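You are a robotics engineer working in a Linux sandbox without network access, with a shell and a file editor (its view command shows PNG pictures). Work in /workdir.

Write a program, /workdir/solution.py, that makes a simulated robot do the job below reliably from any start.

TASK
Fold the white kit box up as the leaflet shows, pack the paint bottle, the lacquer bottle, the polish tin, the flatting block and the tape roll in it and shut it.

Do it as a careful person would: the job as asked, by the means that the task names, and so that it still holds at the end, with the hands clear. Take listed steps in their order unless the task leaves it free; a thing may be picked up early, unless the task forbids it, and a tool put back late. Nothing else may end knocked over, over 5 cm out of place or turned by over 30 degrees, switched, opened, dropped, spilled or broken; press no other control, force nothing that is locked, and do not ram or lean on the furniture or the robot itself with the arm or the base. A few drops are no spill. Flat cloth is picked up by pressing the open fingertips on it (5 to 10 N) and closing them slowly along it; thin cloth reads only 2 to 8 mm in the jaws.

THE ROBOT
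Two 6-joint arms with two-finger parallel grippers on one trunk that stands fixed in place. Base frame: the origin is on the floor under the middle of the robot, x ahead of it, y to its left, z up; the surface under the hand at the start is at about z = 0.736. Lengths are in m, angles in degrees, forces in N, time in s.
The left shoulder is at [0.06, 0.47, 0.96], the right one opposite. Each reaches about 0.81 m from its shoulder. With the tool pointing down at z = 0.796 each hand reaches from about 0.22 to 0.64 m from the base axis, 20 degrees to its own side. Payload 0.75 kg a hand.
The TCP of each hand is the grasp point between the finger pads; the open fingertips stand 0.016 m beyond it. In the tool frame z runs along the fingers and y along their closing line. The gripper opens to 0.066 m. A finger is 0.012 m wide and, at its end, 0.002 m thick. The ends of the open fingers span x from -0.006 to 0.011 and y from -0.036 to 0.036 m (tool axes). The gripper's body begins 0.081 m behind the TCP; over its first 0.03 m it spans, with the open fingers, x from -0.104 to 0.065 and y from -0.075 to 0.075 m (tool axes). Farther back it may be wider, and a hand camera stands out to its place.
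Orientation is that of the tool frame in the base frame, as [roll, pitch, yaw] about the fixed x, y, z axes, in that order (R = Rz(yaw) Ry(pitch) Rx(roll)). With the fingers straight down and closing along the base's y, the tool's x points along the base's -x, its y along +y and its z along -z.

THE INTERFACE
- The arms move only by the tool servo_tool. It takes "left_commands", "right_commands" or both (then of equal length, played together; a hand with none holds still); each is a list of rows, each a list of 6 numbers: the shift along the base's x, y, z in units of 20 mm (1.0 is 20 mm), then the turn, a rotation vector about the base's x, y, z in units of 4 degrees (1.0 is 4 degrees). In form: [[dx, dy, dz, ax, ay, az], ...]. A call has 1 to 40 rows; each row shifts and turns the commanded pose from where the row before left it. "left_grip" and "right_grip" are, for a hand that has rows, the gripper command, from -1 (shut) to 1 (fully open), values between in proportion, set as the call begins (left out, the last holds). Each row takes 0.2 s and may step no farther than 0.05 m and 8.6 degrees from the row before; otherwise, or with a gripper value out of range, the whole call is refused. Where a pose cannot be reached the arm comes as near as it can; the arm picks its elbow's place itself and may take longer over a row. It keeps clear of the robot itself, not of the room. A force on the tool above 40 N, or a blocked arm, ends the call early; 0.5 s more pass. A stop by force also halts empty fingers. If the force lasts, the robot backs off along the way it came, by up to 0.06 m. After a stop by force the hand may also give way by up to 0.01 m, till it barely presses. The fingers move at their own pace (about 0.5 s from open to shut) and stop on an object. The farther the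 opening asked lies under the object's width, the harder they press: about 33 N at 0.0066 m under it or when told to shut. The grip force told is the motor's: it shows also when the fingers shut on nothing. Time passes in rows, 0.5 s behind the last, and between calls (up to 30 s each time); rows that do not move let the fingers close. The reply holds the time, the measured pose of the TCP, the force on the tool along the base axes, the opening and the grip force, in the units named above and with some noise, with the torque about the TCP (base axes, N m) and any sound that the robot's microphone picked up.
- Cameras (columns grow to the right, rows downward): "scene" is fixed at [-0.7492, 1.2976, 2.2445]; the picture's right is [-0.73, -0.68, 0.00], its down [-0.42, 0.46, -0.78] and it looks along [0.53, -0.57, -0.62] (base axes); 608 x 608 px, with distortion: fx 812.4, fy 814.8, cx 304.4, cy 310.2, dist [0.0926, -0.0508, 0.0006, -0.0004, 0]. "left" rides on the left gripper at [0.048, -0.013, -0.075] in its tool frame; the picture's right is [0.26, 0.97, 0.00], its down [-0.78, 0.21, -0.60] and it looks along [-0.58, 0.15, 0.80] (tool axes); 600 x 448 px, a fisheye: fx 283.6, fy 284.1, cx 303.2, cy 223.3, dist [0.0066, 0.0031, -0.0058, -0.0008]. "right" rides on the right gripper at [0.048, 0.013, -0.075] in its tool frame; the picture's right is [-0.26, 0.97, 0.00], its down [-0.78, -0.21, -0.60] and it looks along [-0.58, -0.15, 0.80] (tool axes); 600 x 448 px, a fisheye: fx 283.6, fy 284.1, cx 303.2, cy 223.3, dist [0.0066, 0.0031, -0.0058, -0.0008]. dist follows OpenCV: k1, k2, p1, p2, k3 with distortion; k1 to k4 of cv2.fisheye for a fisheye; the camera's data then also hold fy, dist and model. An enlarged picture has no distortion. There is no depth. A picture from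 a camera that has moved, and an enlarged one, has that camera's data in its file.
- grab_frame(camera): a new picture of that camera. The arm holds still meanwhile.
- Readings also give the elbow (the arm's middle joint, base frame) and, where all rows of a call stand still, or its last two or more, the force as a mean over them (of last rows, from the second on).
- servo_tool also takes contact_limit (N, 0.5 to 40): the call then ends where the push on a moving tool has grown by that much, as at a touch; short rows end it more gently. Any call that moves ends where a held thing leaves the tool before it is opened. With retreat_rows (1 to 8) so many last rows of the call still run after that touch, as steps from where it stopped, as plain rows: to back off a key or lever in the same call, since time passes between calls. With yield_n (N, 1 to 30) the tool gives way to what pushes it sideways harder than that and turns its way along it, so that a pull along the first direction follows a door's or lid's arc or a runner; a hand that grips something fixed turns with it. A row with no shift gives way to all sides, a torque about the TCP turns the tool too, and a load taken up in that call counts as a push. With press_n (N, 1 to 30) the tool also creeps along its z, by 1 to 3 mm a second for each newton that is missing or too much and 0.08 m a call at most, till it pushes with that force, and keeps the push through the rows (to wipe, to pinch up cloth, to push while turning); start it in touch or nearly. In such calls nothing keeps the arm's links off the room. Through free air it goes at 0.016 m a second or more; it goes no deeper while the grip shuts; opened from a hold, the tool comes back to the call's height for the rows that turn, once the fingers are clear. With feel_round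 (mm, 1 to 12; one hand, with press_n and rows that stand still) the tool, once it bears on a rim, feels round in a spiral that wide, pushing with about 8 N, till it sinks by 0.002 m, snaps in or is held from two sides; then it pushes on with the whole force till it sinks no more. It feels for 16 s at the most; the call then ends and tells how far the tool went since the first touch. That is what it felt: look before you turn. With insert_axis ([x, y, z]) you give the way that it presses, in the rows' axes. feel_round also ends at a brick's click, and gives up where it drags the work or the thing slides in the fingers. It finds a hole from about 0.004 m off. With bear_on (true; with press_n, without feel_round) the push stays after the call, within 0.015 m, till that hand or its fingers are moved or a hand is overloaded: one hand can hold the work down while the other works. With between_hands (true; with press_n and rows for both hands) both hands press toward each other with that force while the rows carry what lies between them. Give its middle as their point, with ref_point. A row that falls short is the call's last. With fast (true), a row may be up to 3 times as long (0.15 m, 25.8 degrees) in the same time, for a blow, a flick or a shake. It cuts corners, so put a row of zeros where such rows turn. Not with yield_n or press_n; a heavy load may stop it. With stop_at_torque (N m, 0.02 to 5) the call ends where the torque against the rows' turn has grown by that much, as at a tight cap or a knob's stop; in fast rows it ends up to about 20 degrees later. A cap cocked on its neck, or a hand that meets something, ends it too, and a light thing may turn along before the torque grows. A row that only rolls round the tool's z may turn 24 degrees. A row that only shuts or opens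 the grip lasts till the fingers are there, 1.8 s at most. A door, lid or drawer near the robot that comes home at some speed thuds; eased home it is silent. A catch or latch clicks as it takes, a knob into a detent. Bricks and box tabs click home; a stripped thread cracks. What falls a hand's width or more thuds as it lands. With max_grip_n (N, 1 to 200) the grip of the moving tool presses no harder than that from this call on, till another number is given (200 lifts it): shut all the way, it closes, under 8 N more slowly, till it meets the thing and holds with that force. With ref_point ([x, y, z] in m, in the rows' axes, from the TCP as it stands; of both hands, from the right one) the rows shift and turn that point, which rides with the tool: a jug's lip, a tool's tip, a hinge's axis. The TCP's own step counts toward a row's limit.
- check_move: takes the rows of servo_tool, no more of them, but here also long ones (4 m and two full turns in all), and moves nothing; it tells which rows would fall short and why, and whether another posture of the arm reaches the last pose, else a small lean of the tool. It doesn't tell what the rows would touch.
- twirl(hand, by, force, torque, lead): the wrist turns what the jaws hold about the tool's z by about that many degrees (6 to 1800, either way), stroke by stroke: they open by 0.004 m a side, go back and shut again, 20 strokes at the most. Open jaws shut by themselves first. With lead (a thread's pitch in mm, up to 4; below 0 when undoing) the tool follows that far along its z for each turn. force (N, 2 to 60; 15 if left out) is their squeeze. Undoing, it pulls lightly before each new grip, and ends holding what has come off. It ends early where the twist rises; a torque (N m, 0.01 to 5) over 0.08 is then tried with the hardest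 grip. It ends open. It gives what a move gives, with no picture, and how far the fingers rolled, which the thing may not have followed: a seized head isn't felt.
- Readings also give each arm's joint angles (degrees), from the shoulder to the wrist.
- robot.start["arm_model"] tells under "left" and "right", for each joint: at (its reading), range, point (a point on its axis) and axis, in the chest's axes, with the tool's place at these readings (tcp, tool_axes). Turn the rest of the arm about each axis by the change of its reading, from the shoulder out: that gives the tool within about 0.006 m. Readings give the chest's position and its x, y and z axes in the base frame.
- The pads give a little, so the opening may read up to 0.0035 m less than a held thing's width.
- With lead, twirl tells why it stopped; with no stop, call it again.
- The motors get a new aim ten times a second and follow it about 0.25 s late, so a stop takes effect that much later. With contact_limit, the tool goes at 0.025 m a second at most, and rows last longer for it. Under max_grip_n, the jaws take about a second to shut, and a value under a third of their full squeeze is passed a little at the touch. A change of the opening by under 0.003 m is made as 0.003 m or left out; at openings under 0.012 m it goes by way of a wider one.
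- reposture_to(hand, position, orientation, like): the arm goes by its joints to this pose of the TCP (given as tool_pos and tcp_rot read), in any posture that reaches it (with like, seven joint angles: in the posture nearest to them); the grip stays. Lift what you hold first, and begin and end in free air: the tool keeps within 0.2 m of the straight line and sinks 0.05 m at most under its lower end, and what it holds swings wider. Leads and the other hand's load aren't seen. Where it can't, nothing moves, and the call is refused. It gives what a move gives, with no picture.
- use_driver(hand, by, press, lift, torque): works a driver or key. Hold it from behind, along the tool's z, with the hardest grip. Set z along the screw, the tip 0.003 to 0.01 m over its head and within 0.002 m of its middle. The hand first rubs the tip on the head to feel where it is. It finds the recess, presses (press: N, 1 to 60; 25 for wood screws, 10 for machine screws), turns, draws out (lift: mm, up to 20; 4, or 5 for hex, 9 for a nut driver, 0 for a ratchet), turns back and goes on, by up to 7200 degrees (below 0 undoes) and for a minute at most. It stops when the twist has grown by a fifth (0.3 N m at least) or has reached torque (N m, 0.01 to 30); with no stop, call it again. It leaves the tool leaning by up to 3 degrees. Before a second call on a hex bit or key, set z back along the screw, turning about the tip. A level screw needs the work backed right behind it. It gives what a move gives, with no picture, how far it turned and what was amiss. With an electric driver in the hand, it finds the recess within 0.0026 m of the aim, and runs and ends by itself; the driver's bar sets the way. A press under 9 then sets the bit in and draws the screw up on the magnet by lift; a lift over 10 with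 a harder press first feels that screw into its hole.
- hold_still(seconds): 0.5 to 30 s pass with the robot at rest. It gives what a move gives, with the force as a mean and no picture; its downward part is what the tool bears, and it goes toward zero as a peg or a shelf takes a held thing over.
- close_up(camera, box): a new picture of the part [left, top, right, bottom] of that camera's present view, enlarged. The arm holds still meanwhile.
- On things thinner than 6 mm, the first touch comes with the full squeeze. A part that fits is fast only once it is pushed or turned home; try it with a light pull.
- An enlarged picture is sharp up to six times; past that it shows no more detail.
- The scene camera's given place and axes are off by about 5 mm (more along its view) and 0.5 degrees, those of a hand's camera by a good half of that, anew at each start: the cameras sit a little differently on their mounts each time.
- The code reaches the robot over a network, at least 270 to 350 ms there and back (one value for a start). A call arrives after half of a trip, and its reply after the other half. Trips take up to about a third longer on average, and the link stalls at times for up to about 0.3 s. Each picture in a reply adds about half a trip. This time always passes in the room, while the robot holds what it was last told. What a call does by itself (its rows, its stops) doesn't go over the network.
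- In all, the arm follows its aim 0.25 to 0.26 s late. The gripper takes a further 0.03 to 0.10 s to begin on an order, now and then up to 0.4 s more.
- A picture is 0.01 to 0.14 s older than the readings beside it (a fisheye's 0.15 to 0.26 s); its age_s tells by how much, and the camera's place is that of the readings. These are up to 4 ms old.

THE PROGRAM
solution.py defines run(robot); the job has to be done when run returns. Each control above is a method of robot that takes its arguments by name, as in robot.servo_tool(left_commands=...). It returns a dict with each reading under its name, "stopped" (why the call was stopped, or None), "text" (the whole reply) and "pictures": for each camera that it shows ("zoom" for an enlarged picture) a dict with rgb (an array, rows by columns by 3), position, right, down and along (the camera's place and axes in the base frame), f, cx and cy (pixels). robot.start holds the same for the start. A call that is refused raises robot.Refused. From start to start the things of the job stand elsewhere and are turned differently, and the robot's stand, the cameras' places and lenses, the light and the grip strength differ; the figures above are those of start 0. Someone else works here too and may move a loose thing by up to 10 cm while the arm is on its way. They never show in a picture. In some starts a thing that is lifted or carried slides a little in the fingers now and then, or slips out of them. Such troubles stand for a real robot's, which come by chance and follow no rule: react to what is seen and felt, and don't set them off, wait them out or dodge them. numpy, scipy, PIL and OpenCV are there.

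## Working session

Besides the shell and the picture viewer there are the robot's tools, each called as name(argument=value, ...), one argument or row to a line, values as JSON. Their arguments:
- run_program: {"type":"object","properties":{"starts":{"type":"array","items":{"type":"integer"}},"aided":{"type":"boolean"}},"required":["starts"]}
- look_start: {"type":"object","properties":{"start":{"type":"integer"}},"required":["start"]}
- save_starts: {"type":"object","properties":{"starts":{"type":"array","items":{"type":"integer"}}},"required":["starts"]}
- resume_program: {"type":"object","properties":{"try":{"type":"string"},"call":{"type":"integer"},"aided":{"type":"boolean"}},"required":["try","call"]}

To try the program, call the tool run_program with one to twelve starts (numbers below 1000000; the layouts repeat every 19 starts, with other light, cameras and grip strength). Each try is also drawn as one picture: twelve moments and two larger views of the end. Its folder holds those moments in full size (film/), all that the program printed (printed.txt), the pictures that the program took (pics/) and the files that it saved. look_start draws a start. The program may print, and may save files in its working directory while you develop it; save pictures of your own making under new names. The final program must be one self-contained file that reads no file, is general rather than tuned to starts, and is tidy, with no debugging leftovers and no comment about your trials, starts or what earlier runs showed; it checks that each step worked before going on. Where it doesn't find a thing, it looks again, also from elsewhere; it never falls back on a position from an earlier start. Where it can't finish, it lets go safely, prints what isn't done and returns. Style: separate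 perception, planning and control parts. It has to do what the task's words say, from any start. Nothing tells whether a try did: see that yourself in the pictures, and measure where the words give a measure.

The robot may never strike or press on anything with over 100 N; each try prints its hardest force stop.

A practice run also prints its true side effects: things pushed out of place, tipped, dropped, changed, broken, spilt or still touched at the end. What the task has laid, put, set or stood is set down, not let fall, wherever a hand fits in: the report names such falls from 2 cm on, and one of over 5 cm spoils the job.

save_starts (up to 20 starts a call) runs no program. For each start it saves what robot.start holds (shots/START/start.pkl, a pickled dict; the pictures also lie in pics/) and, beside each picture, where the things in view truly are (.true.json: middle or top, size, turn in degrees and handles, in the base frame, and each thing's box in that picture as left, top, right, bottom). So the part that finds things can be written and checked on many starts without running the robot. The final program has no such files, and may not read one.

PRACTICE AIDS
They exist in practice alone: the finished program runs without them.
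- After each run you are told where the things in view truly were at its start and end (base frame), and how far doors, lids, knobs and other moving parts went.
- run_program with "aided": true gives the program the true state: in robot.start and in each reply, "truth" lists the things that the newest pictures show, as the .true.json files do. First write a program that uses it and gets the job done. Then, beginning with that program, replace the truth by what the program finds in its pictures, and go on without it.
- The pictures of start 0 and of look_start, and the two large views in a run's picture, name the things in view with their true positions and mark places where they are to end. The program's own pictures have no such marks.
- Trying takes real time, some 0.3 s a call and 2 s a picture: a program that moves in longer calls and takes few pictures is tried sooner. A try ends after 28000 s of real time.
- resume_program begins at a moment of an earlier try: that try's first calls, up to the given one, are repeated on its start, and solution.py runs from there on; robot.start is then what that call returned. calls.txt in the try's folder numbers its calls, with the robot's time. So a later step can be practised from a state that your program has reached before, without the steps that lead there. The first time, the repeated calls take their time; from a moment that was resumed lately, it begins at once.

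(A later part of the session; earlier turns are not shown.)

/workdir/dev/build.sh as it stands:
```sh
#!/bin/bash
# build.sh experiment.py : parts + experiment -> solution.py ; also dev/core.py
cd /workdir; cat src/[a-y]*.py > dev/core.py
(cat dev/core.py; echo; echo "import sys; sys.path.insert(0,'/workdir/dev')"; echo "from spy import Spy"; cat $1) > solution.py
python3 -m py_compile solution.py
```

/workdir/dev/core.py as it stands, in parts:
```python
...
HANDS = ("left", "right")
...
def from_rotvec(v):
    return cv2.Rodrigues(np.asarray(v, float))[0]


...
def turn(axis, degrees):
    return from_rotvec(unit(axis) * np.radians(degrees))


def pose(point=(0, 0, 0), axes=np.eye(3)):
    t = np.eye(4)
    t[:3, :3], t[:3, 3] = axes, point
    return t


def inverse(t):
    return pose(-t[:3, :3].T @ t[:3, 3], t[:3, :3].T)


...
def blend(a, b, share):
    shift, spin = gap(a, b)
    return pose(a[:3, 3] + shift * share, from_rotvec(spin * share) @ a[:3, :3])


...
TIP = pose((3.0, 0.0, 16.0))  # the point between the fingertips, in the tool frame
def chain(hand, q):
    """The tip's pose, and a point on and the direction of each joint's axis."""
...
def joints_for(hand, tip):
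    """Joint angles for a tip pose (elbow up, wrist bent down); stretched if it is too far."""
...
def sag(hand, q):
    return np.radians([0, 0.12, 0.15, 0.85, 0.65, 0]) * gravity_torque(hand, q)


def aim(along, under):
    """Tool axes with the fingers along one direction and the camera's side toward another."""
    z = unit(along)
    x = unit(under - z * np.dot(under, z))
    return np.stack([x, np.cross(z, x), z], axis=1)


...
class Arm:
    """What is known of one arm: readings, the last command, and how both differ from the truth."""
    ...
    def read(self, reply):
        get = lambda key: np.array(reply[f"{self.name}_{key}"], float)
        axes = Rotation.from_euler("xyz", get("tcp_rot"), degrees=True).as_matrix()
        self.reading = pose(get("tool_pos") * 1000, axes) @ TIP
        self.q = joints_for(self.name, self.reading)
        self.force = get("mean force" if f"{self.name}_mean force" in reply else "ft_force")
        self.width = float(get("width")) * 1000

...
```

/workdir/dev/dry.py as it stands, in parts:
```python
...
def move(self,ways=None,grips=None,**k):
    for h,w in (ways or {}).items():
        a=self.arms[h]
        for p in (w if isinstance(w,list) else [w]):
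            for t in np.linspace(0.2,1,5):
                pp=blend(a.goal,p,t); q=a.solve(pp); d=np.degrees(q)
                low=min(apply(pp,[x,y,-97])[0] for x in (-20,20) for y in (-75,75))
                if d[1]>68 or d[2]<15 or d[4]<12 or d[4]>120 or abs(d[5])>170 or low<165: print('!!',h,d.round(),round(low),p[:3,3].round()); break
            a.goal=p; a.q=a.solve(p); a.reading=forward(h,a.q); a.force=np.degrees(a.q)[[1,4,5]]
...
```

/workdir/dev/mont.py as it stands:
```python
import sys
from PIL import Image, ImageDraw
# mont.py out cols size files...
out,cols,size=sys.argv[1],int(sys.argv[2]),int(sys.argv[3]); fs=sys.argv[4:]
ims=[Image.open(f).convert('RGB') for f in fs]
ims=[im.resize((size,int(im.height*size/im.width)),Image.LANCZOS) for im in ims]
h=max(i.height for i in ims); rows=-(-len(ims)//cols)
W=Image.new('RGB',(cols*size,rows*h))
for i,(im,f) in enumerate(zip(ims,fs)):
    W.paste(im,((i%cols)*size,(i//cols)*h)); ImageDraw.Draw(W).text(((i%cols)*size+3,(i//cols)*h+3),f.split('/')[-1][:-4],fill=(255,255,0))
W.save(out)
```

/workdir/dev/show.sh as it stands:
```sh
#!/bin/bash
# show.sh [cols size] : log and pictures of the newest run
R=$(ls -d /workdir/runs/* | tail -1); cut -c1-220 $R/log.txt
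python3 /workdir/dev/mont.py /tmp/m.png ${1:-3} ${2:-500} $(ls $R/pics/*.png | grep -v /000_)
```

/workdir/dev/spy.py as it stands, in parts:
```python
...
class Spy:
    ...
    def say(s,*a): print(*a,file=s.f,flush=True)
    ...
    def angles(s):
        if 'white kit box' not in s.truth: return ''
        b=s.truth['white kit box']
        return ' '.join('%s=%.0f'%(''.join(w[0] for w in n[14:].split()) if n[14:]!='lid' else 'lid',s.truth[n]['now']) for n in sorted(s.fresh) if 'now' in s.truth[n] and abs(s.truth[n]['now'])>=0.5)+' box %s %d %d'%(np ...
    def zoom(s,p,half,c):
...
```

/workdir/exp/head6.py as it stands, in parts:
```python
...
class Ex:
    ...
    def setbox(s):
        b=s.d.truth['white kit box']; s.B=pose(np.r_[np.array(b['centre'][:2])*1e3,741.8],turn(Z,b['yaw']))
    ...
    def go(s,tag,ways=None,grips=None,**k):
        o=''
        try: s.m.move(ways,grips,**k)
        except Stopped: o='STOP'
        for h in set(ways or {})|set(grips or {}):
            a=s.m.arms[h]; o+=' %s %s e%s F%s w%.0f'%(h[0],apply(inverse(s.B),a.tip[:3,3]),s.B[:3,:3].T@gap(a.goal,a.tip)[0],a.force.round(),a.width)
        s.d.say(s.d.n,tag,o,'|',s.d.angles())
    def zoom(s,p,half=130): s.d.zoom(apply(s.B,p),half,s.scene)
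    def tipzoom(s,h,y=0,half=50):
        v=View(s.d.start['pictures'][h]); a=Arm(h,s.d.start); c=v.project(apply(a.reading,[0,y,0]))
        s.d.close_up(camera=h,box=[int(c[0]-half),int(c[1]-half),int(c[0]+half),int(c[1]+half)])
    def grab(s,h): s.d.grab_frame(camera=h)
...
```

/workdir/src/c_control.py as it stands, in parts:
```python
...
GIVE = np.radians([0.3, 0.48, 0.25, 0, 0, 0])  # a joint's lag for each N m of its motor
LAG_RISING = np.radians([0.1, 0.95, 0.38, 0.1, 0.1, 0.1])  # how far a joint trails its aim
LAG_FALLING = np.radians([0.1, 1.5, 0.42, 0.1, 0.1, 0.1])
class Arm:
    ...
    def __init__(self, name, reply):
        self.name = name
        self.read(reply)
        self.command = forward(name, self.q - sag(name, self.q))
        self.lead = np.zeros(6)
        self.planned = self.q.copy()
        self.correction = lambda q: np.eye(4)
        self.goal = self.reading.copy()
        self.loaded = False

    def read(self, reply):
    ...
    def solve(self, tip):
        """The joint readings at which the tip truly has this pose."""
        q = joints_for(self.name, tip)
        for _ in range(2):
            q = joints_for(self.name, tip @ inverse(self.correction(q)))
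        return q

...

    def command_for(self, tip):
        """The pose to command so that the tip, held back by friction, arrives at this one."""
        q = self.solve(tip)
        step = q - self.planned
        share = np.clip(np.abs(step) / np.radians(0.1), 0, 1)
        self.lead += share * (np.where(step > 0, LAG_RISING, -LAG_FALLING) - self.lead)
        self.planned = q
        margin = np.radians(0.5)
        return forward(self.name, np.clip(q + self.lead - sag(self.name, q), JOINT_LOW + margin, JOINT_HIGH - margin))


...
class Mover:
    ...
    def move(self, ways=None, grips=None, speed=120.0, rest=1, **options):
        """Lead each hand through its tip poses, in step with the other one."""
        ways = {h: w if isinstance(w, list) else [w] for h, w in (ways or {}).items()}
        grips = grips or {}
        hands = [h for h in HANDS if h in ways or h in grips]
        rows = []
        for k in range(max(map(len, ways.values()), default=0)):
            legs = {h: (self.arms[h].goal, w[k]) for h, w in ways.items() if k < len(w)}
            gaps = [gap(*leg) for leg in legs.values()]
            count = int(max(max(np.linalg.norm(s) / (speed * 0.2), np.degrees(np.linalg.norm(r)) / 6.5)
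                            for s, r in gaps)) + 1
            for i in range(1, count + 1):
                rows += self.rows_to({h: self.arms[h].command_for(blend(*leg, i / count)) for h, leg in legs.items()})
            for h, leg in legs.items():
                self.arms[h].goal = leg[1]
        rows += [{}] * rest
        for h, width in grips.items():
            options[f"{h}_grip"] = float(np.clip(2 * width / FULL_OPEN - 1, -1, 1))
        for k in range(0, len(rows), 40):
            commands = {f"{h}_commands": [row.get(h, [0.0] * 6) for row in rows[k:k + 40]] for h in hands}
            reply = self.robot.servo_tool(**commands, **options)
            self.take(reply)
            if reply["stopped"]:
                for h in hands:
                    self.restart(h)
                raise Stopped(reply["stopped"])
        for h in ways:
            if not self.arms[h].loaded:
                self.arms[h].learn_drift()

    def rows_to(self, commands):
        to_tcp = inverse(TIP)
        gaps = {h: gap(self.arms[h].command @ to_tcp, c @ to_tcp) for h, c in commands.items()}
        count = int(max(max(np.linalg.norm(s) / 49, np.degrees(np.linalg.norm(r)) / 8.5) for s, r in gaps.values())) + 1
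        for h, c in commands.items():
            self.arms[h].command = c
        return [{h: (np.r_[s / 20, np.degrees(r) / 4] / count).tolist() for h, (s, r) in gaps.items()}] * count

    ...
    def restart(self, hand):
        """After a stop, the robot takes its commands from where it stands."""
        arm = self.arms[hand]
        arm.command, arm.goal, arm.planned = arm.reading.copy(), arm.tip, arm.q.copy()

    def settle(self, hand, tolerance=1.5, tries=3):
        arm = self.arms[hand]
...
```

View /tmp/m.png

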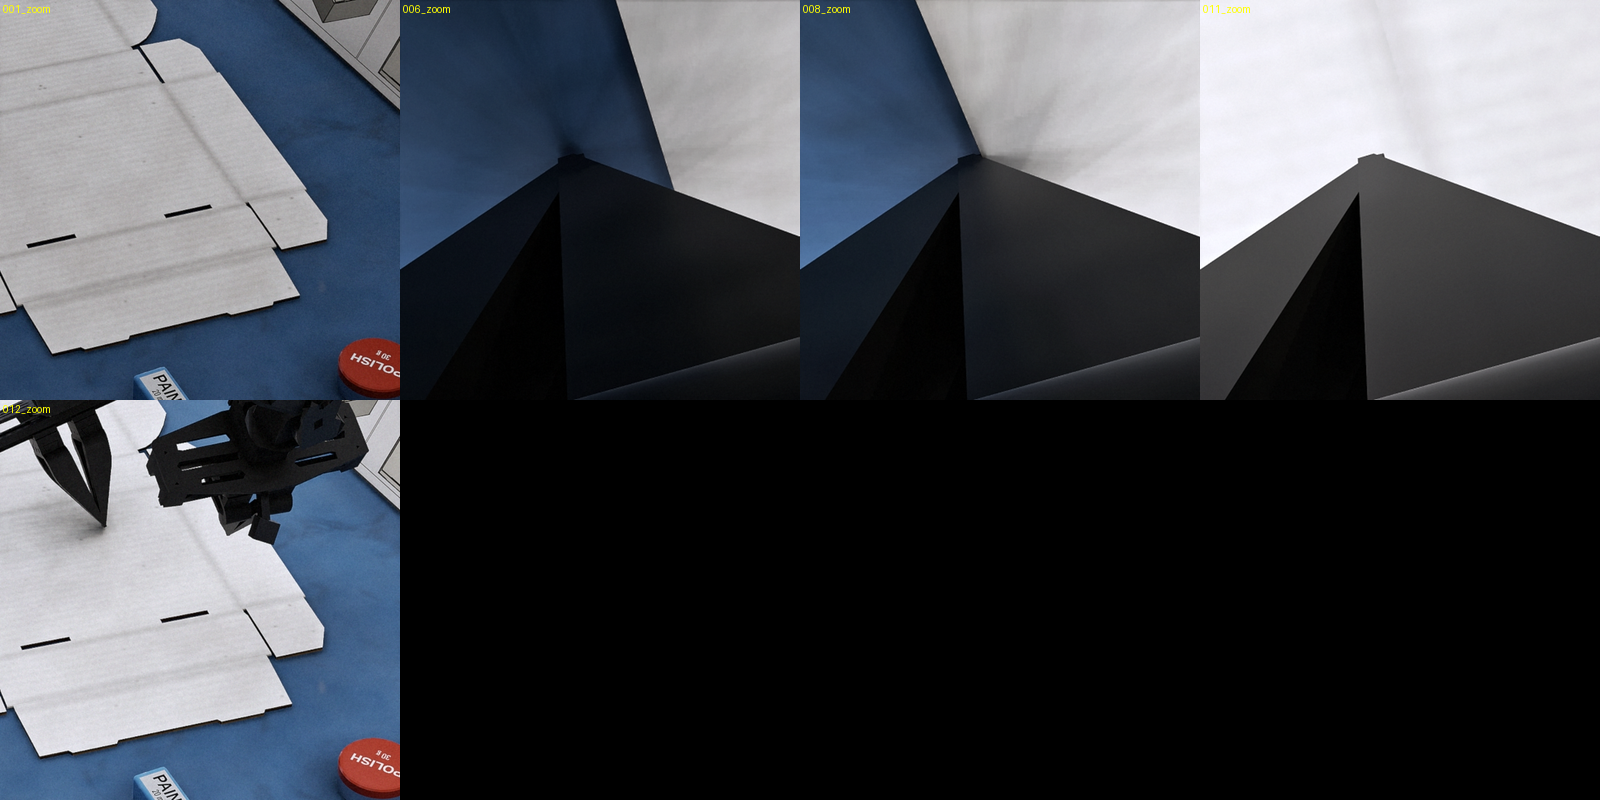

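```bash
cd /workdir && cat > dev/id3.py <<'EOF'
import sys,pickle; sys.path.insert(0,'/workdir/dev')
from core import *
np.set_printoptions(precision=2,suppress=True,linewidth=200)
for run in sys.argv[1:]:
  L=pickle.load(open(f'runs/{run}/log.pkl','rb'))
  for h in HANDS:
    print(run,h)
    a=Arm(h,L[0]['reply']); c=a.command@inverse(TIP)
    for n,l in enumerate(L):
        if l['call']!='servo_tool': continue
        if h+'_commands' not in l['kw']: continue
        for r in l['kw'][h+'_commands']:
            c=pose(c[:3,3]+np.array(r[:3])*20,from_rotvec(np.radians(np.array(r[3:])*4))@c[:3,:3])
        a.read(l['reply']); qc=joints_for(h,c@TIP); dq=np.degrees(qc-a.q+sag(h,a.q))
        tip,pts,ax=chain(h,a.q); tcp=(tip@inverse(TIP))[:3,3]
        F=a.force; M=np.array(l['reply'][h+'_moment'])
        t1=-(np.cross(ax,tcp-pts)@F/1000+ax@M); t2=-(np.cross(ax,pts[4]-pts)@F/1000)
        print(n,dq,t1,t2[:3],M)
EOF
python3 dev/id3.py 013_start6 015_start6 016_start6
```

```text
013_start6 left
2 [ 0.33  0.69  0.21 -0.24  0.33  0.49] [ 0.68  1.38 -0.04  0.11 -0.48 -0.05] [0.47 1.77 0.34] [ 0.04 -0.12 -0.01]
3 [-0.02  0.72 -0.03  0.07  0.17 -0.58] [-0.08  1.06 -0.69 -0.04 -0.65  0.01] [-0.27  1.67 -0.08] [-0.06  0.    0.01]
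4 [-0.25  0.76 -0.34 -0.03 -0.13 -0.38] [-0.06  0.14 -3.37 -0.45 -2.02 -0.05] [-0.67  2.18 -1.32] [ 0.07  0.09 -0.08]
5 [-0.28  1.5  -0.4  -0.15 -0.59  0.03] [-0.65  4.19 -2.58 -0.49 -2.72 -0.02] [-1.45  6.9   0.14] [ 0.37  0.31 -0.13]
6 [ 0.08  1.44 -0.43  0.39  0.01  0.06] [ 1.28  2.65 -3.34  0.06 -2.7   0.12] [ 0.54  5.13 -0.86] [-0.05 -0.19  0.19]
7 [ 0.06 -1.82 -0.05 -0.55  0.05  0.68] [-0.9  -3.87 -2.21 -0.54  0.12  0.04] [-0.74 -3.75 -2.09] [-0.13 -0.26  0.13]
8 [-0.1   1.09 -1.17 -0.    1.01  0.04] [ 0.54 -1.1  -4.56 -0.07 -2.73  0.05] [ 0.11  1.6  -1.86] [-0.3  -0.07  0.09]
9 [ 0.12  0.81 -0.34 -0.13 -0.2  -0.02] [ 0.88 -0.66 -3.91 -0.1  -2.76 -0.03] [ 0.35  2.05 -1.21] [ 0.28  0.08 -0.07]
10 [ 0.07  1.66 -0.19 -0.24 -1.04  0.1 ] [ 1.01  5.66 -1.28  0.12 -2.91 -0.06] [0.34 8.45 1.5 ] [ 0.53  0.16 -0.13]
11 [ 1.    1.43  0.07 -0.09 -0.89  1.05] [ 3.06  2.83 -4.24  0.47 -3.98  0.04] [ 2.15  6.58 -0.49] [-0.03 -0.11  0.08]
15 [ 2.53  1.55 -0.32  0.68 -0.41  1.2 ] [ 7.11  2.68 -4.61  1.53 -4.47  0.13] [ 5.78  6.64 -0.65] [-0.23 -0.07  0.17]
16 [ 2.53 -2.7  -0.    0.79 -0.4   1.01] [ 6.12 -5.59 -4.14  1.49 -1.42  0.22] [ 5.66 -4.5  -3.04] [-0.43  0.09  0.24]
17 [ 0.19 -1.97  0.11 -0.24  0.17  0.13] [ 0.11 -2.8  -0.04 -0.08  0.88 -0.01] [ 0.3  -3.64 -0.88] [ 0.03 -0.07  0.01]
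18 [ 0.18 -1.89 -0.37 -0.05  0.58  0.12] [ 0.11 -3.16 -0.49 -0.06  0.8  -0.01] [ 0.29 -3.93 -1.26] [-0.2  -0.12  0.04]
013_start6 right
2 [-0.41  0.91 -0.83  0.29  0.27 -0.43] [-0.99 -0.9  -4.01  0.23 -2.59  0.01] [-0.29  1.6  -1.51] [-0.24  0.25  0.1 ]
3 [-0.08  0.99  0.   -0.02  0.04  0.2 ] [ 0.01  2.35  1.93 -0.14  0.29  0.08] [0.04 1.96 1.55] [-0.2   0.25  0.17]
4 [ 0.1   1.14 -0.69  0.17 -0.07 -0.54] [-0.    1.27 -3.82  0.51 -2.81  0.08] [ 0.81  4.06 -1.03] [-0.27  0.26  0.17]
5 [ 0.15  1.9  -0.83  0.14 -0.37 -0.5 ] [ 0.37  4.33 -2.51  0.38 -2.9   0.03] [1.18 7.17 0.32] [-0.4   0.41  0.17]
6 [-0.4   1.74 -0.6  -0.13  0.09 -0.4 ] [-0.94  3.2  -3.37 -0.05 -2.85 -0.14] [-0.23  5.88 -0.69] [ 0.1  -0.21 -0.22]
7 [-0.26 -1.71 -0.34  0.43  0.16 -0.47] [-0.2  -3.98 -2.35  0.24 -0.09 -0.  ] [-0.22 -3.81 -2.18] [ 0.21 -0.25 -0.09]
8 [-0.26  1.51 -1.44  0.22  0.65  0.43] [-3.46 -1.5  -4.74  0.54 -4.51  0.06] [-0.46  1.9  -1.34] [-0.02 -0.32 -0.21]
9 [ 0.06  1.49 -0.68  0.02  0.45  0.15] [ 0.97  3.    2.35 -0.44  0.77  0.03] [0.5  2.22 1.58] [-0.12  0.23  0.25]
10 [ 0.13  2.2  -1.92 -0.42  0.35  0.56] [-1.94  1.92 -2.22  0.14 -3.86  0.05] [0.73 4.56 0.42] [-0.21  0.27  0.32]
11 [ 0.52 -0.89  0.2  -0.37  0.31  0.04] [ 4.34  1.26  4.88 -0.45  4.43  0.03] [ 1.33 -1.92  1.69] [0.04 0.17 0.2 ]
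15 [ 1.68 -0.8   0.81  0.11  1.03  0.53] [ 7.69  1.54  6.92 -0.19  6.08  0.23] [ 3.69 -2.64  2.74] [-0.13  0.03  0.33]
16 [ 1.77 -0.82  0.26 -0.55  1.68  1.17] [ 6.94  0.71  5.67 -0.16  5.75  0.09] [ 3.06 -3.12  1.85] [ 0.01 -0.5  -0.35]
17 [ 0.   -1.57 -0.2  -0.24  0.73  0.16] [ 1.5  -2.85  0.2   0.26  1.86 -0.03] [ 0.23 -3.83 -0.78] [ 0.08 -0.26 -0.28]
18 [-0.01 -1.89  0.51  0.02  0.41 -0.1 ] [ 2.96 -1.64  3.27 -0.32  3.95 -0.08] [ 0.24 -4.3   0.61] [ 0.1  -0.2  -0.29]
015_start6 left
2 [ 0.31  0.94 -0.69 -0.47  0.44  0.61] [ 0.99 -0.38 -3.83 -0.   -2.84 -0.03] [ 0.53  2.41 -1.03] [ 0.28  0.17 -0.06]
3 [ 0.08  0.88 -0.57  0.1   0.18 -0.04] [ 0.15  0.23 -2.66 -0.15 -2.02 -0.06] [-0.16  2.24 -0.65] [ 0.23  0.14 -0.08]
4 [-0.08  1.62 -0.23 -0.12  0.22  0.06] [-0.49  3.38 -1.34 -0.23 -1.88 -0.07] [-0.74  5.26  0.54] [ 0.32  0.14 -0.08]
015_start6 right
2 [-0.17  0.85 -0.77  0.12  0.4   0.08] [-2.05  0.15 -2.77  0.92 -1.37  0.02] [-0.62  1.14 -1.78] [-0.31 -0.15 -0.19]
3 [ 0.01  0.77 -0.65  0.37 -0.5  -0.28] [-1.42  0.69 -2.56  0.99 -1.87  0.05] [ 0.26  1.65 -1.6 ] [0.21 0.12 0.26]
4 [ 0.26  1.04 -0.57  0.62 -0.67 -0.66] [-0.12  2.77 -2.49  1.02 -2.08 -0.1 ] [ 1.66  3.95 -1.31] [-0.28  0.23  0.13]
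6 [ 1.3   0.96 -0.4   0.86 -0.9  -0.47] [ 1.85  3.07 -2.84  1.4  -1.83 -0.06] [ 3.85  4.44 -1.47] [-0.24  0.35  0.36]
8 [ 1.7   1.07 -0.32  0.8  -0.57 -0.3 ] [ 2.83  3.26 -1.82  1.07 -1.22  0.06] [ 4.3   4.16 -0.93] [-0.19  0.18  0.33]
10 [ 2.1   1.09 -0.37  0.75 -0.54 -0.23] [ 4.36  3.87 -2.15  1.36 -0.97  0.05] [ 5.96  4.99 -1.04] [-0.44  0.29  0.44]
12 [ 2.34  1.21 -0.53  0.53 -0.3   0.18] [ 4.77  4.42 -1.66  1.13 -0.84  0.04] [ 6.13  5.35 -0.72] [-0.48  0.28  0.4 ]
14 [ 2.41  1.23 -0.45  0.75 -0.25  0.16] [ 3.64  3.06 -2.45  1.26 -0.9   0.07] [ 5.14  4.09 -1.43] [-0.26  0.17  0.32]
17 [ 1.5  -1.6   0.38  0.65  0.45 -0.07] [ 5.58 -2.33  1.25 -0.04  3.39  0.08] [ 3.92 -2.74  0.84] [-0.37  0.    0.09]
19 [ 1.27 -1.7   0.27  0.23  0.56  0.51] [ 5.24 -2.92  1.33 -0.13  3.48  0.07] [ 3.43 -3.41  0.84] [-0.25 -0.02  0.06]
21 [-0.03 -1.36  0.03 -0.17  0.51  0.51] [ 1.58 -2.41  1.75 -0.39  2.42  0.12] [ 0.05 -3.11  1.05] [-0.35 -0.17 -0.06]
23 [-0.02 -1.36  0.2  -0.21  0.4   0.27] [ 1.29 -2.64  1.52 -0.54  2.32 -0.05] [-0.36 -3.26  0.9 ] [-0.27 -0.11 -0.26]
016_start6 left
2 [ 0.42  1.12 -1.02 -0.83  0.56  0.76] [ 1.13 -0.07 -3.68 -0.07 -2.51 -0.06] [ 0.56  2.36 -1.25] [ 0.27  0.19 -0.1 ]
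3 [ 0.2   0.94 -0.82 -0.8   0.46  0.96] [ 0.16  0.28 -3.3  -0.21 -2.12 -0.06] [-0.25  2.39 -1.19] [ 0.2   0.17 -0.11]
4 [ 0.05  2.39  0.92  0.33  0.31 -0.19] [-0.81 11.06  6.38  0.16  1.64 -0.11] [-0.74  9.28  4.6 ] [ 0.31  0.14 -0.12]
016_start6 right
2 [-0.31  1.31 -1.13  0.26  0.61 -0.35] [-2.58 -2.16 -5.23  0.46 -3.82 -0.01] [-0.75  1.24 -1.84] [-0.01 -0.32 -0.2 ]
3 [-0.07  1.28 -0.57 -0.33  0.14  0.2 ] [-0.12  1.93  0.63 -0.12 -0.52  0.06] [0.22 2.26 0.96] [-0.17  0.27  0.24]
4 [ 0.11  1.44 -0.02  0.36 -0.25 -0.32] [ 0.88  4.21  1.42 -0.12 -0.68  0.03] [1.27 4.7  1.91] [-0.23  0.3   0.22]
6 [ 0.6  -1.17  0.33 -0.05  0.62  0.31] [ 3.84  1.37  6.13 -0.17  4.59  0.11] [ 1.6  -2.51  2.26] [-0.13  0.19  0.24]
8 [ 0.13 -1.91  0.61  0.24 -0.09 -0.05] [ 2.19 -0.47  3.95 -0.16  2.88  0.05] [ 0.79 -2.91  1.52] [-0.14  0.28  0.22]
```

```bash
cd /workdir
cat exp/head6.py - > exp/e5.py <<'EOF'
def main(e):
    W=e.W; L,R='left','right'; A=e.m.arms
    e.zoom([0,-120,0],120)
    RL=aim([0.25,-0.55,-1],Y)
    p=np.radians(38)
    RR=aim([0,np.cos(p),-np.sin(p)],-X); s=-np.sign(RR[2,1])
    P=lambda v,z: W([20,v,z],RR,(0,s*33,0))
    e.go('up',{L:W([20,30,60],RL),R:P(-205,100)},{L:0,R:66})
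    e.go('d',{L:W([20,30,8],RL),R:P(-205,10)})
    A[L].loaded=A[R].loaded=True
    e.go('press',{L:W([14,38,-18],RL),R:P(-205,-1)},speed=40)
    e.go('in',{R:P(-186,-1)},speed=30); e.tipzoom(R,s*33)
    e.go('lift',{R:P(-184,20)},speed=100); e.tipzoom(R,s*33)
    e.go('back',{R:[P(-210,20),P(-210,5)]},speed=100)
    e.go('down',{R:P(-205,-1)},speed=40); e.tipzoom(R,s*33)
    for v in (-188,-175,-160):
        e.go('in',{R:P(v,0)},speed=30); e.tipzoom(R,s*33)
    e.zoom([0,-120,0],120)
    e.go('lift',{R:P(-160,20)},speed=30)
    if e.d.truth.get('white kit box front wall',{'now':9})['now']<2: return
    for v,z in ((-130,10),(-160,3),(-120,15),(-160,3),(-110,25),(-150,3),(-95,30),(-140,5),(-80,30),(-130,10)): e.go('fold',{R:P(v,z)},speed=40)
    e.zoom([0,-120,0],120)
    for i in range(3): e.d.hold_still(seconds=5); e.d.say(e.d.angles())
EOF
sed -i "s/'%s=%.0f'/'%s=%.1f'/; s/>=0.5)/>=0.25)/" dev/spy.py
dev/build.sh exp/e5.py; python3 dev/dry.py 6
```

```text
(no output)
```

run_program(
  starts=[6],
  aided=true,
)

```text
start 6: the program ran to its end; ended at 25 s after 19 calls; force stops 1, the hardest at 43 N; side effects: none; picture: runs/017_start6/film.png
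truly, at the start (base frame, m): white kit box middle [0.39, -0.05, 0.742], turned 0.0 degrees; paint bottle middle [0.35, -0.336, 0.751], turned -85.0 degrees; white kit box inside top [0.39, -0.049, 0.743], turned 0.0 degrees; lacquer bottle middle [0.384, -0.455, 0.751], turned -91.0 degrees; polish tin middle [0.49, -0.34, 0.75], turned 131.0 degrees; flatting block middle [0.283, 0.336, 0.75], turned -37.0 degrees; tape roll middle [0.444, 0.369, 0.749], turned 100.0 degrees; white kit box back wall middle [0.39, 0.062, 0.742], turned to -0.0 degrees (shut 90.0, open 0.0); white kit box left back ear middle [0.268, 0.062, 0.742], turned to 0.0 degrees (shut 90.0, open 0.0); white kit box lid middle [0.39, 0.169, 0.742], turned to 0.0 degrees (shut 90.0, open 0.0); white kit box left lid wing middle [0.279, 0.172, 0.742], turned to 0.0 degrees (shut 90.0, open 0.0); white kit box left side middle [0.268, -0.05, 0.742], turned to 0.0 degrees (shut 90.0, open 0.0); white kit box right back ear middle [0.512, 0.061, 0.742], turned to 0.0 degrees (shut 90.0, open 0.0); white kit box right lid wing middle [0.502, 0.172, 0.742], turned to 0.0 degrees (shut 90.0, open 0.0); white kit box left front ear middle [0.268, -0.163, 0.742], turned to -0.0 degrees (shut 90.0, open 0.0); white kit box right side middle [0.512, -0.05, 0.742], turned to 0.0 degrees (shut 90.0, open 0.0)
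truly, at the end (base frame, m): white kit box middle [0.396, -0.044, 0.742], turned 1.0 degrees; paint bottle middle [0.35, -0.336, 0.751], turned -85.0 degrees; white kit box inside top [0.396, -0.043, 0.743], turned 1.0 degrees; lacquer bottle middle [0.384, -0.455, 0.751], turned -91.0 degrees; polish tin middle [0.49, -0.34, 0.75], turned 131.0 degrees; flatting block middle [0.283, 0.336, 0.75], turned -37.0 degrees; tape roll middle [0.444, 0.369, 0.749], turned 100.0 degrees; white kit box inner wall middle [0.399, -0.214, 0.744], turned to 1.1 degrees (shut 90.0, open 0.0); white kit box wall top middle [0.398, -0.185, 0.742], turned to 1.3 degrees (shut 90.0, open 0.0); white kit box front wall middle [0.398, -0.157, 0.742], turned to 0.5 degrees (shut 90.0, open 0.0); white kit box back wall middle [0.393, 0.068, 0.742], turned to -0.0 degrees (shut 90.0, open 0.0); white kit box right side middle [0.518, -0.042, 0.742], turned to 0.0 degrees (shut 90.0, open 0.0); white kit box right front ear middle [0.52, -0.154, 0.742], turned to 0.0 degrees (shut 90.0, open 0.0); white kit box right back ear middle [0.515, 0.07, 0.742], turned to 0.0 degrees (shut 90.0, open 0.0); white kit box left side middle [0.274, -0.047, 0.742], turned to 0.0 degrees (shut 90.0, open 0.0); white kit box left front ear middle [0.276, -0.159, 0.742], turned to 0.0 degrees (shut 90.0, open 0.0)
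truly, parts that move: white kit box back wall turns from 90 (shut) to 0 (open) degrees: -0 at the start, -0 to -0 on the way, -0 at the end; white kit box left back ear turns from 90 (shut) to 0 (open) degrees: 0 at the start, 0 to 0 on the way, 0 at the end; white kit box lid turns from 90 (shut) to 0 (open) degrees: 0 at the start, 0 to 0 on the way, 0 at the end; white kit box left lid wing turns from 90 (shut) to 0 (open) degrees: 0 at the start, 0 to 0 on the way, 0 at the end; white kit box left side turns from 90 (shut) to 0 (open) degrees: 0 at the start, 0 to 0 on the way, 0 at the end; white kit box right back ear turns from 90 (shut) to 0 (open) degrees: 0 at the start, 0 to 0 on the way, 0 at the end; white kit box right lid wing turns from 90 (shut) to 0 (open) degrees: 0 at the start, 0 to 0 on the way, 0 at the end; white kit box left front ear turns from 90 (shut) to 0 (open) degrees: -0 at the start, -0 to -0 on the way, 0 at the end
```

```bash
cd /workdir && dev/show.sh 5 320
```

```text
2 up  r [  18.5 -185.1  124.3] e[-1.5 -0.4 -1.7] F[-10.   0.   2.] w66 l [18.4 29.5 58.8] e[-1.6 -0.5 -1.2] F[-10.  10.   4.] w0 |  box [390, -50, 742] 0 0
3 d  r [  17.4 -185.5   34.7] e[-2.6 -0.8 -1.3] F[-7. -2.  5.] w66 l [21.3 30.   9. ] e[1.3 0.  1. ] F[-5.  7.  5.] w0 |  box [390, -50, 742] 0 0
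4 press  r [  19.2 -184.9   25.9] e[-0.8 -0.2  0.9] F[-12.  -7.  13.] w66 l [22.1 29.   3.2] e[ 8.1 -9.  21.2] F[ 3.  0. 17.] w0 |  box [392, -53, 742] 0 0
5 in  r [  27.  -176.5   26.2] e[  7.  -10.8   1.2] F[ -9. -18.  16.] w66 |  box [392, -52, 742] 0 0
7 lift  r [  25.3 -174.    42.9] e[  5.3 -10.3  -3.1] F[10. -9. -8.] w66 | fw=3.0 iw=5.5 wt=5.7 box [392, -52, 742] 0 0
9 back  r [  20.1 -188.3   30.5] e[ 0.1  1.4 -0.5] F[-5.  0.  5.] w66 | fw=0.3 iw=0.5 wt=0.4 box [392, -52, 742] 0 0
10 down  r [  20.  -187.8   25.9] e[-0.  -3.1  0.9] F[-13.  -8.  12.] w66 | fw=0.3 iw=0.5 wt=0.4 box [392, -52, 742] 0 0
12 in  r [  25.4 -177.4   26.2] e[ 5.4 -9.7  0.2] F[-10. -16.  15.] w66 | fw=0.3 iw=0.5 wt=0.4 box [392, -52, 742] 0 0
14 in  r [  29.2 -172.    25.8] e[  9.2 -17.3  -0.2] F[-14. -27.  21.] w66 | fw=0.3 iw=0.5 wt=0.4 box [393, -49, 742] 0 0
   # 16 stopped in row 2 (right hand): the force on the tool passed its limit at 43 N (the readings are from after the stop); the commanded pose is now the measured one ['stops so far: 1, the hardest at 43 N', 'stopped i
16 in STOP r [  29.4 -172.1   25.6] e[0. 0. 0.] F[ 3. -0.  2.] w65 | fw=0.3 iw=0.5 wt=0.4 box [394, -48, 742] 0 0
   # 19 None ['stops so far: 1, the hardest at 43 N']
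19 lift  r [  25.1 -138.    54.7] e[5.1 1.7 8.7] F[-2. -1. -7.] w66 | fw=0.5 iw=1.1 wt=1.3 box [396, -44, 742] 1 0
```

View /tmp/m.png

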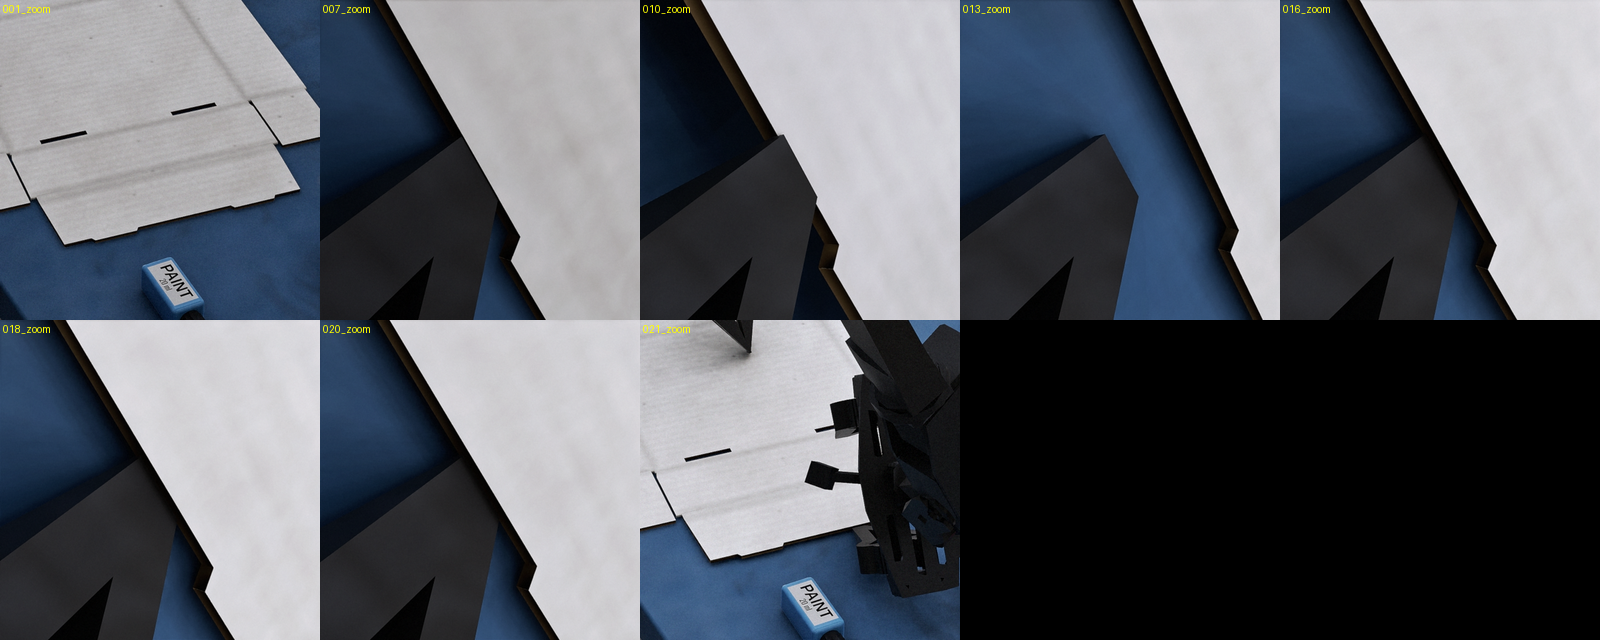

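```bash
cd /workdir && python3 - <<'EOF'
s=open('exp/e5.py').read()
s=s.replace("e.go('lift',{R:P(-184,20)},speed=100); e.tipzoom(R,s*33)","e.go('lift',{R:P(-184,20)},speed=100); e.go('lift',{R:P(-178,35)},speed=100); e.go('lift',{R:P(-178,50)},speed=100); e.tipzoom(R,s*33)").replace("[P(-210,20),P(-210,5)]","[P(-210,50),P(-210,5)]")
open('exp/e5.py','w').write(s)
EOF
dev/build.sh exp/e5.py; python3 dev/dry.py 6
```

```text
(no output)
```

run_program(
  starts=[6],
  aided=true,
)

```text
start 6: the program ran to its end; ended at 28 s after 21 calls; force stops 1, the hardest at 40 N; side effects: none; picture: runs/018_start6/film.png
truly, at the start (base frame, m): white kit box middle [0.39, -0.05, 0.742], turned 0.0 degrees; paint bottle middle [0.35, -0.336, 0.751], turned -85.0 degrees; white kit box inside top [0.39, -0.049, 0.743], turned 0.0 degrees; lacquer bottle middle [0.384, -0.455, 0.751], turned -91.0 degrees; polish tin middle [0.49, -0.34, 0.75], turned 131.0 degrees; flatting block middle [0.283, 0.336, 0.75], turned -37.0 degrees; tape roll middle [0.444, 0.369, 0.749], turned 100.0 degrees; white kit box back wall middle [0.39, 0.062, 0.742], turned to -0.0 degrees (shut 90.0, open 0.0); white kit box left back ear middle [0.268, 0.062, 0.742], turned to 0.0 degrees (shut 90.0, open 0.0); white kit box lid middle [0.39, 0.169, 0.742], turned to 0.0 degrees (shut 90.0, open 0.0); white kit box left lid wing middle [0.279, 0.172, 0.742], turned to 0.0 degrees (shut 90.0, open 0.0); white kit box left side middle [0.268, -0.05, 0.742], turned to 0.0 degrees (shut 90.0, open 0.0); white kit box right back ear middle [0.512, 0.061, 0.742], turned to 0.0 degrees (shut 90.0, open 0.0); white kit box right lid wing middle [0.502, 0.172, 0.742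], turned to 0.0 degrees (shut 90.0, open 0.0); white kit box left front ear middle [0.268, -0.163, 0.742], turned to -0.0 degrees (shut 90.0, open 0.0); white kit box right side middle [0.512, -0.05, 0.742], turned to 0.0 degrees (shut 90.0, open 0.0)
truly, at the end (base frame, m): white kit box middle [0.394, -0.027, 0.742], turned 1.0 degrees; paint bottle middle [0.35, -0.336, 0.751], turned -85.0 degrees; white kit box inside top [0.394, -0.026, 0.743], turned 1.0 degrees; lacquer bottle middle [0.384, -0.455, 0.751], turned -91.0 degrees; polish tin middle [0.49, -0.34, 0.75], turned 131.0 degrees; flatting block middle [0.283, 0.336, 0.75], turned -37.0 degrees; tape roll middle [0.444, 0.369, 0.749], turned 100.0 degrees; white kit box inner wall middle [0.396, -0.197, 0.742], turned to 0.3 degrees (shut 90.0, open 0.0); white kit box wall top middle [0.395, -0.168, 0.742], turned to 0.3 degrees (shut 90.0, open 0.0); white kit box front wall middle [0.395, -0.14, 0.742], turned to -0.0 degrees (shut 90.0, open 0.0); white kit box back wall middle [0.393, 0.085, 0.742], turned to 0.0 degrees (shut 90.0, open 0.0); white kit box right side middle [0.516, -0.026, 0.742], turned to 0.0 degrees (shut 90.0, open 0.0); white kit box right front ear middle [0.517, -0.139, 0.742], turned to 0.0 degrees (shut 90.0, open 0.0); white kit box left side middle [0.272, -0.028, 0.742], turned to 0.0 degrees (shut 90.0, open 0.0); white kit box right back ear middle [0.515, 0.086, 0.742], turned to 0.0 degrees (shut 90.0, open 0.0); white kit box left front ear middle [0.273, -0.141, 0.742], turned to 0.0 degrees (shut 90.0, open 0.0)
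truly, parts that move: white kit box back wall turns from 90 (shut) to 0 (open) degrees: -0 at the start, -0 to -0 on the way, 0 at the end; white kit box left back ear turns from 90 (shut) to 0 (open) degrees: 0 at the start, 0 to 0 on the way, 0 at the end; white kit box lid turns from 90 (shut) to 0 (open) degrees: 0 at the start, 0 to 0 on the way, 0 at the end; white kit box left lid wing turns from 90 (shut) to 0 (open) degrees: 0 at the start, 0 to 0 on the way, 0 at the end; white kit box left side turns from 90 (shut) to 0 (open) degrees: 0 at the start, 0 to 0 on the way, 0 at the end; white kit box right back ear turns from 90 (shut) to 0 (open) degrees: 0 at the start, 0 to 0 on the way, 0 at the end; white kit box right lid wing turns from 90 (shut) to 0 (open) degrees: 0 at the start, 0 to 0 on the way, 0 at the end; white kit box left front ear turns from 90 (shut) to 0 (open) degrees: -0 at the start, -0 to -0 on the way, 0 at the end
```

```bash
cd /workdir && dev/show.sh 5 320
```

```text
2 up  r [  18.5 -185.1  124.3] e[-1.5 -0.4 -1.7] F[-10.   0.   2.] w66 l [18.4 29.5 58.8] e[-1.6 -0.5 -1.2] F[-10.  10.   4.] w0 |  box [390, -50, 742] 0 0
3 d  r [  17.4 -185.5   34.7] e[-2.6 -0.8 -1.3] F[-7. -2.  5.] w66 l [21.3 30.   9. ] e[1.3 0.  1. ] F[-5.  7.  5.] w0 |  box [390, -50, 742] 0 0
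4 press  r [  19.2 -184.9   25.9] e[-0.8 -0.2  0.9] F[-12.  -7.  13.] w66 l [22.1 29.   3.2] e[ 8.1 -9.  21.2] F[ 3.  0. 17.] w0 |  box [392, -53, 742] 0 0
5 in  r [  27.  -176.5   26.2] e[  7.  -10.8   1.2] F[ -9. -18.  16.] w66 |  box [392, -52, 742] 0 0
7 lift  r [  24.8 -173.8   43.2] e[  4.8 -10.2  -2.8] F[10. -9. -8.] w66 | fw=3.2 iw=5.4 wt=5.7 box [392, -52, 742] 0 0
8 lift  r [  24.5 -167.4   60.5] e[ 4.5 -9.7 -0.5] F[ 3. -9. -6.] w66 | fw=6.1 iw=12.4 wt=12.8 box [392, -52, 742] 0 0
9 lift  r [  19.9 -158.9   76.2] e[-0.1 -1.2  0.2] F[  8.   1. -10.] w66 | fw=0.5 iw=0.3 box [392, -52, 742] 0 0
11 back  r [  18.4 -190.3   29.8] e[-1.6 -0.7 -1.2] F[-8. -1.  7.] w66 | fw=0.5 iw=0.3 box [392, -52, 742] 0 0
12 down  r [  19.9 -188.    26.1] e[-0.1 -3.3  1.1] F[-14. -10.  15.] w66 | fw=0.5 iw=0.3 box [392, -52, 742] 0 0
14 in  r [  26.2 -177.3   26.1] e[ 6.2 -9.6  0.1] F[ -9. -15.  15.] w66 | fw=0.5 iw=0.3 box [392, -52, 742] 0 0
   # 16 stopped in row 4 (right hand): the force on the tool passed its limit at 40 N (the readings are from after the stop); the commanded pose is now the measured one ['stops so far: 1, the hardest at 40 N', 'stopped i
16 in STOP r [  28.4 -173.7   25.9] e[0. 0. 0.] F[ 4. -0.  2.] w65 | fw=0.5 iw=0.3 box [393, -50, 742] 0 0
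   # 18 None ['stops so far: 1, the hardest at 40 N']
18 in  r [  23.2 -139.7   31.7] e[3.2 0.  5.7] F[-7. -4.  5.] w66 | iw=0.3 wt=0.3 box [394, -27, 742] 1 0
   # 21 None ['stops so far: 1, the hardest at 40 N']
21 lift  r [  25.9 -138.4   54. ] e[5.9 1.3 8. ] F[ 10.   2. -10.] w66 | iw=0.3 wt=0.3 box [394, -27, 742] 1 0
```

View /tmp/m.png

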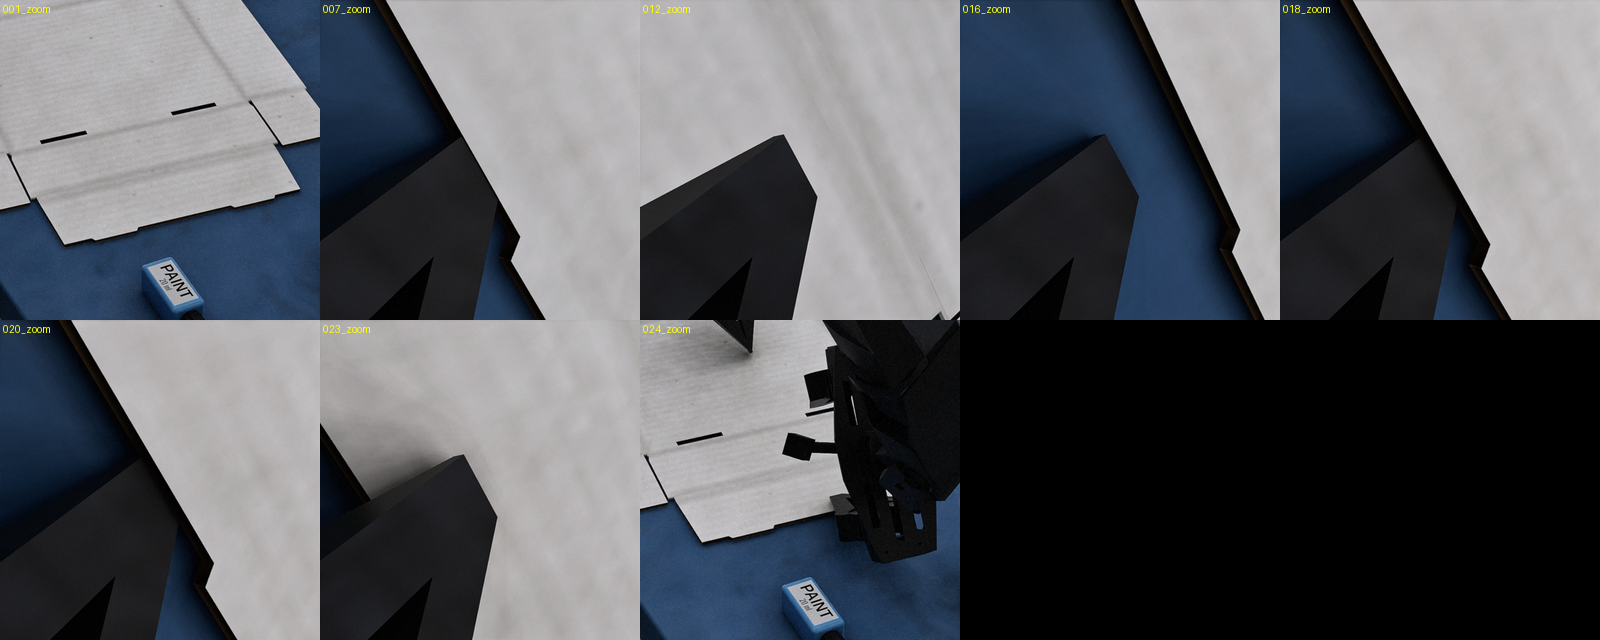

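```bash
cd /workdir && python3 - <<'EOF'
s=open('src/c_control.py').read()
s=s.replace("LAG_RISING =","STIFFNESS = np.array([130, 265, 227, 100, 150, 50])  # N m a radian, against what the tip touches\nLAG_RISING =",1)
s=s.replace("        self.loaded = False\n","        self.push = np.zeros(3)\n        self.loaded = False\n")
s=s.replace('''    def command_for(self, tip):
        """The pose to command so that the tip, held back by friction, arrives at this one."""
        q = self.solve(tip)
''','''    def command_for(self, tip, push):
        """The pose to command so that the tip, held back by friction, arrives here and pushes with this force."""
        q = self.solve(tip)
        _, points, axes = chain(self.name, q)
        q = q + np.cross(axes, tip[:3, 3] - points) @ push / 1000 / STIFFNESS
''')
s=s.replace('''            legs = {h: (self.arms[h].goal, w[k]) for h, w in ways.items() if k < len(w)}
''','''            stops = {h: w[k] if isinstance(w[k], tuple) else (w[k], np.zeros(3)) for h, w in ways.items() if k < len(w)}
            legs = {h: (self.arms[h].goal, stop[0]) for h, stop in stops.items()}
''')
s=s.replace('''                rows += self.rows_to({h: self.arms[h].command_for(blend(*leg, i / count)) for h, leg in legs.items()})
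            for h, leg in legs.items():
                self.arms[h].goal = leg[1]
''','''                pushes = {h: self.arms[h].push + (stop[1] - self.arms[h].push) * i / count for h, stop in stops.items()}
                rows += self.rows_to({h: self.arms[h].command_for(blend(*leg, i / count), pushes[h])
                                      for h, leg in legs.items()})
            for h, stop in stops.items():
                self.arms[h].goal, self.arms[h].push = stop
''')
s=s.replace("arm.reading.copy(), arm.tip, arm.q.copy()\n","arm.reading.copy(), arm.tip, arm.q.copy()\n        arm.push = np.zeros(3)\n")
open('src/c_control.py','w').write(s)
s=open('dev/dry.py').read()
s=s.replace("            for t in np.lin","            if isinstance(p,tuple): p=p[0]\n            for t in np.lin")
open('dev/dry.py','w').write(s)
EOF
cat exp/head6.py - > exp/e6.py <<'EOF'
def main(e):
    W=e.W; L,R='left','right'; A=e.m.arms
    e.zoom([60,-20,0],150)
    RL=aim([0.3,-0.6,-1],Y)
    RR=turn(Y,-3)@aim([0,0.55,-1],-Y)
    P=lambda u,z,v=-5: W([u+2,v,z],RR,(6,0,0))
    e.go('up',{L:W([30,-5,60],RL),R:P(158,100)},{L:0,R:0})
    e.go('d',{L:W([30,-5,8],RL),R:P(158,10)})
    A[L].loaded=A[R].loaded=True
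    e.go('press',{L:[W([30,-5,3],RL),(W([30,-5,3],RL),-Z*16)],R:[P(156,-1.5),(P(156,-1.5),-Z*3)]},speed=40)
    e.setbox()
    e.go('in',{R:(P(147,-1.5),-Z*3-X*8)},speed=30); e.tipzoom(R)
    def arc(a,fr=12):
        r=np.array([np.cos(np.radians(a)),0,np.sin(np.radians(a))]); t=np.cross(r,Y)
        return P(96.5+51*r[0],51*r[2]-1.5), -r*fr+t*min(5,0.26*a)
    e.go('flick',{R:[(P(147,-1.5),-Z*2-X*12),arc(12),arc(30)]},speed=150,rest=0)
    e.go('flick',{R:[arc(50),arc(70)]},speed=150,rest=0); e.tipzoom(R)
    e.go('off',{R:P(120,70)})
    e.zoom([60,-20,0],150)
    if e.d.truth['white kit box right side']['now']<5: return
    e.go('round',{R:[P(160,70),P(160,2),P(140,2)]})
    for u in (120,150,108,145,98,140,85,130,70,130): e.go('fold',{R:P(u,26)},speed=40)
    e.grab(L); e.grab(R); e.zoom([60,-60,0],150)
    for i in range(3): e.d.hold_still(seconds=5); e.d.say(e.d.angles())
EOF
dev/build.sh exp/e6.py; python3 dev/dry.py 6 v | cut -c1-150 | head
```

```text
1 up  r [159.8   0.3 102.9] e[-0.  0. -0.] F[ 55.  64. -65.] w66 l [30. -5. 60.] e[ 0.  0. -0.] F[45. 29. 47.] w66 |  box [390, -50, 742] 0 0
1 d  r [159.8   0.3  12.9] e[-0.  0. -0.] F[ 62.  55. -71.] w66 l [30. -5.  8.] e[ 0.  0. -0.] F[51. 24. 50.] w66 |  box [390, -50, 742] 0 0
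1 press  r [157.8   0.3   1.4] e[-0.  0. -0.] F[ 63.  54. -71.] w66 l [30. -5.  3.] e[ 0.  0. -0.] F[52. 23. 50.] w66 |  box [390, -50, 742] 0 0
1 in  r [148.8   0.3   1.4] e[-0.  0. -0.] F[ 61.  51. -72.] w66 |  box [390, -50, 742] 0 0
2 flick  r [142.5   0.3  26.9] e[-0.  0. -0.] F[ 57.  52. -71.] w66 |  box [390, -50, 742] 0 0
2 flick  r [115.8   0.3  49.3] e[-0.  0. -0.] F[ 50.  49. -71.] w66 |  box [390, -50, 742] 0 0
3 off  r [121.8   0.3  72.9] e[-0.  0. -0.] F[ 49.  53. -69.] w66 |  box [390, -50, 742] 0 0
```

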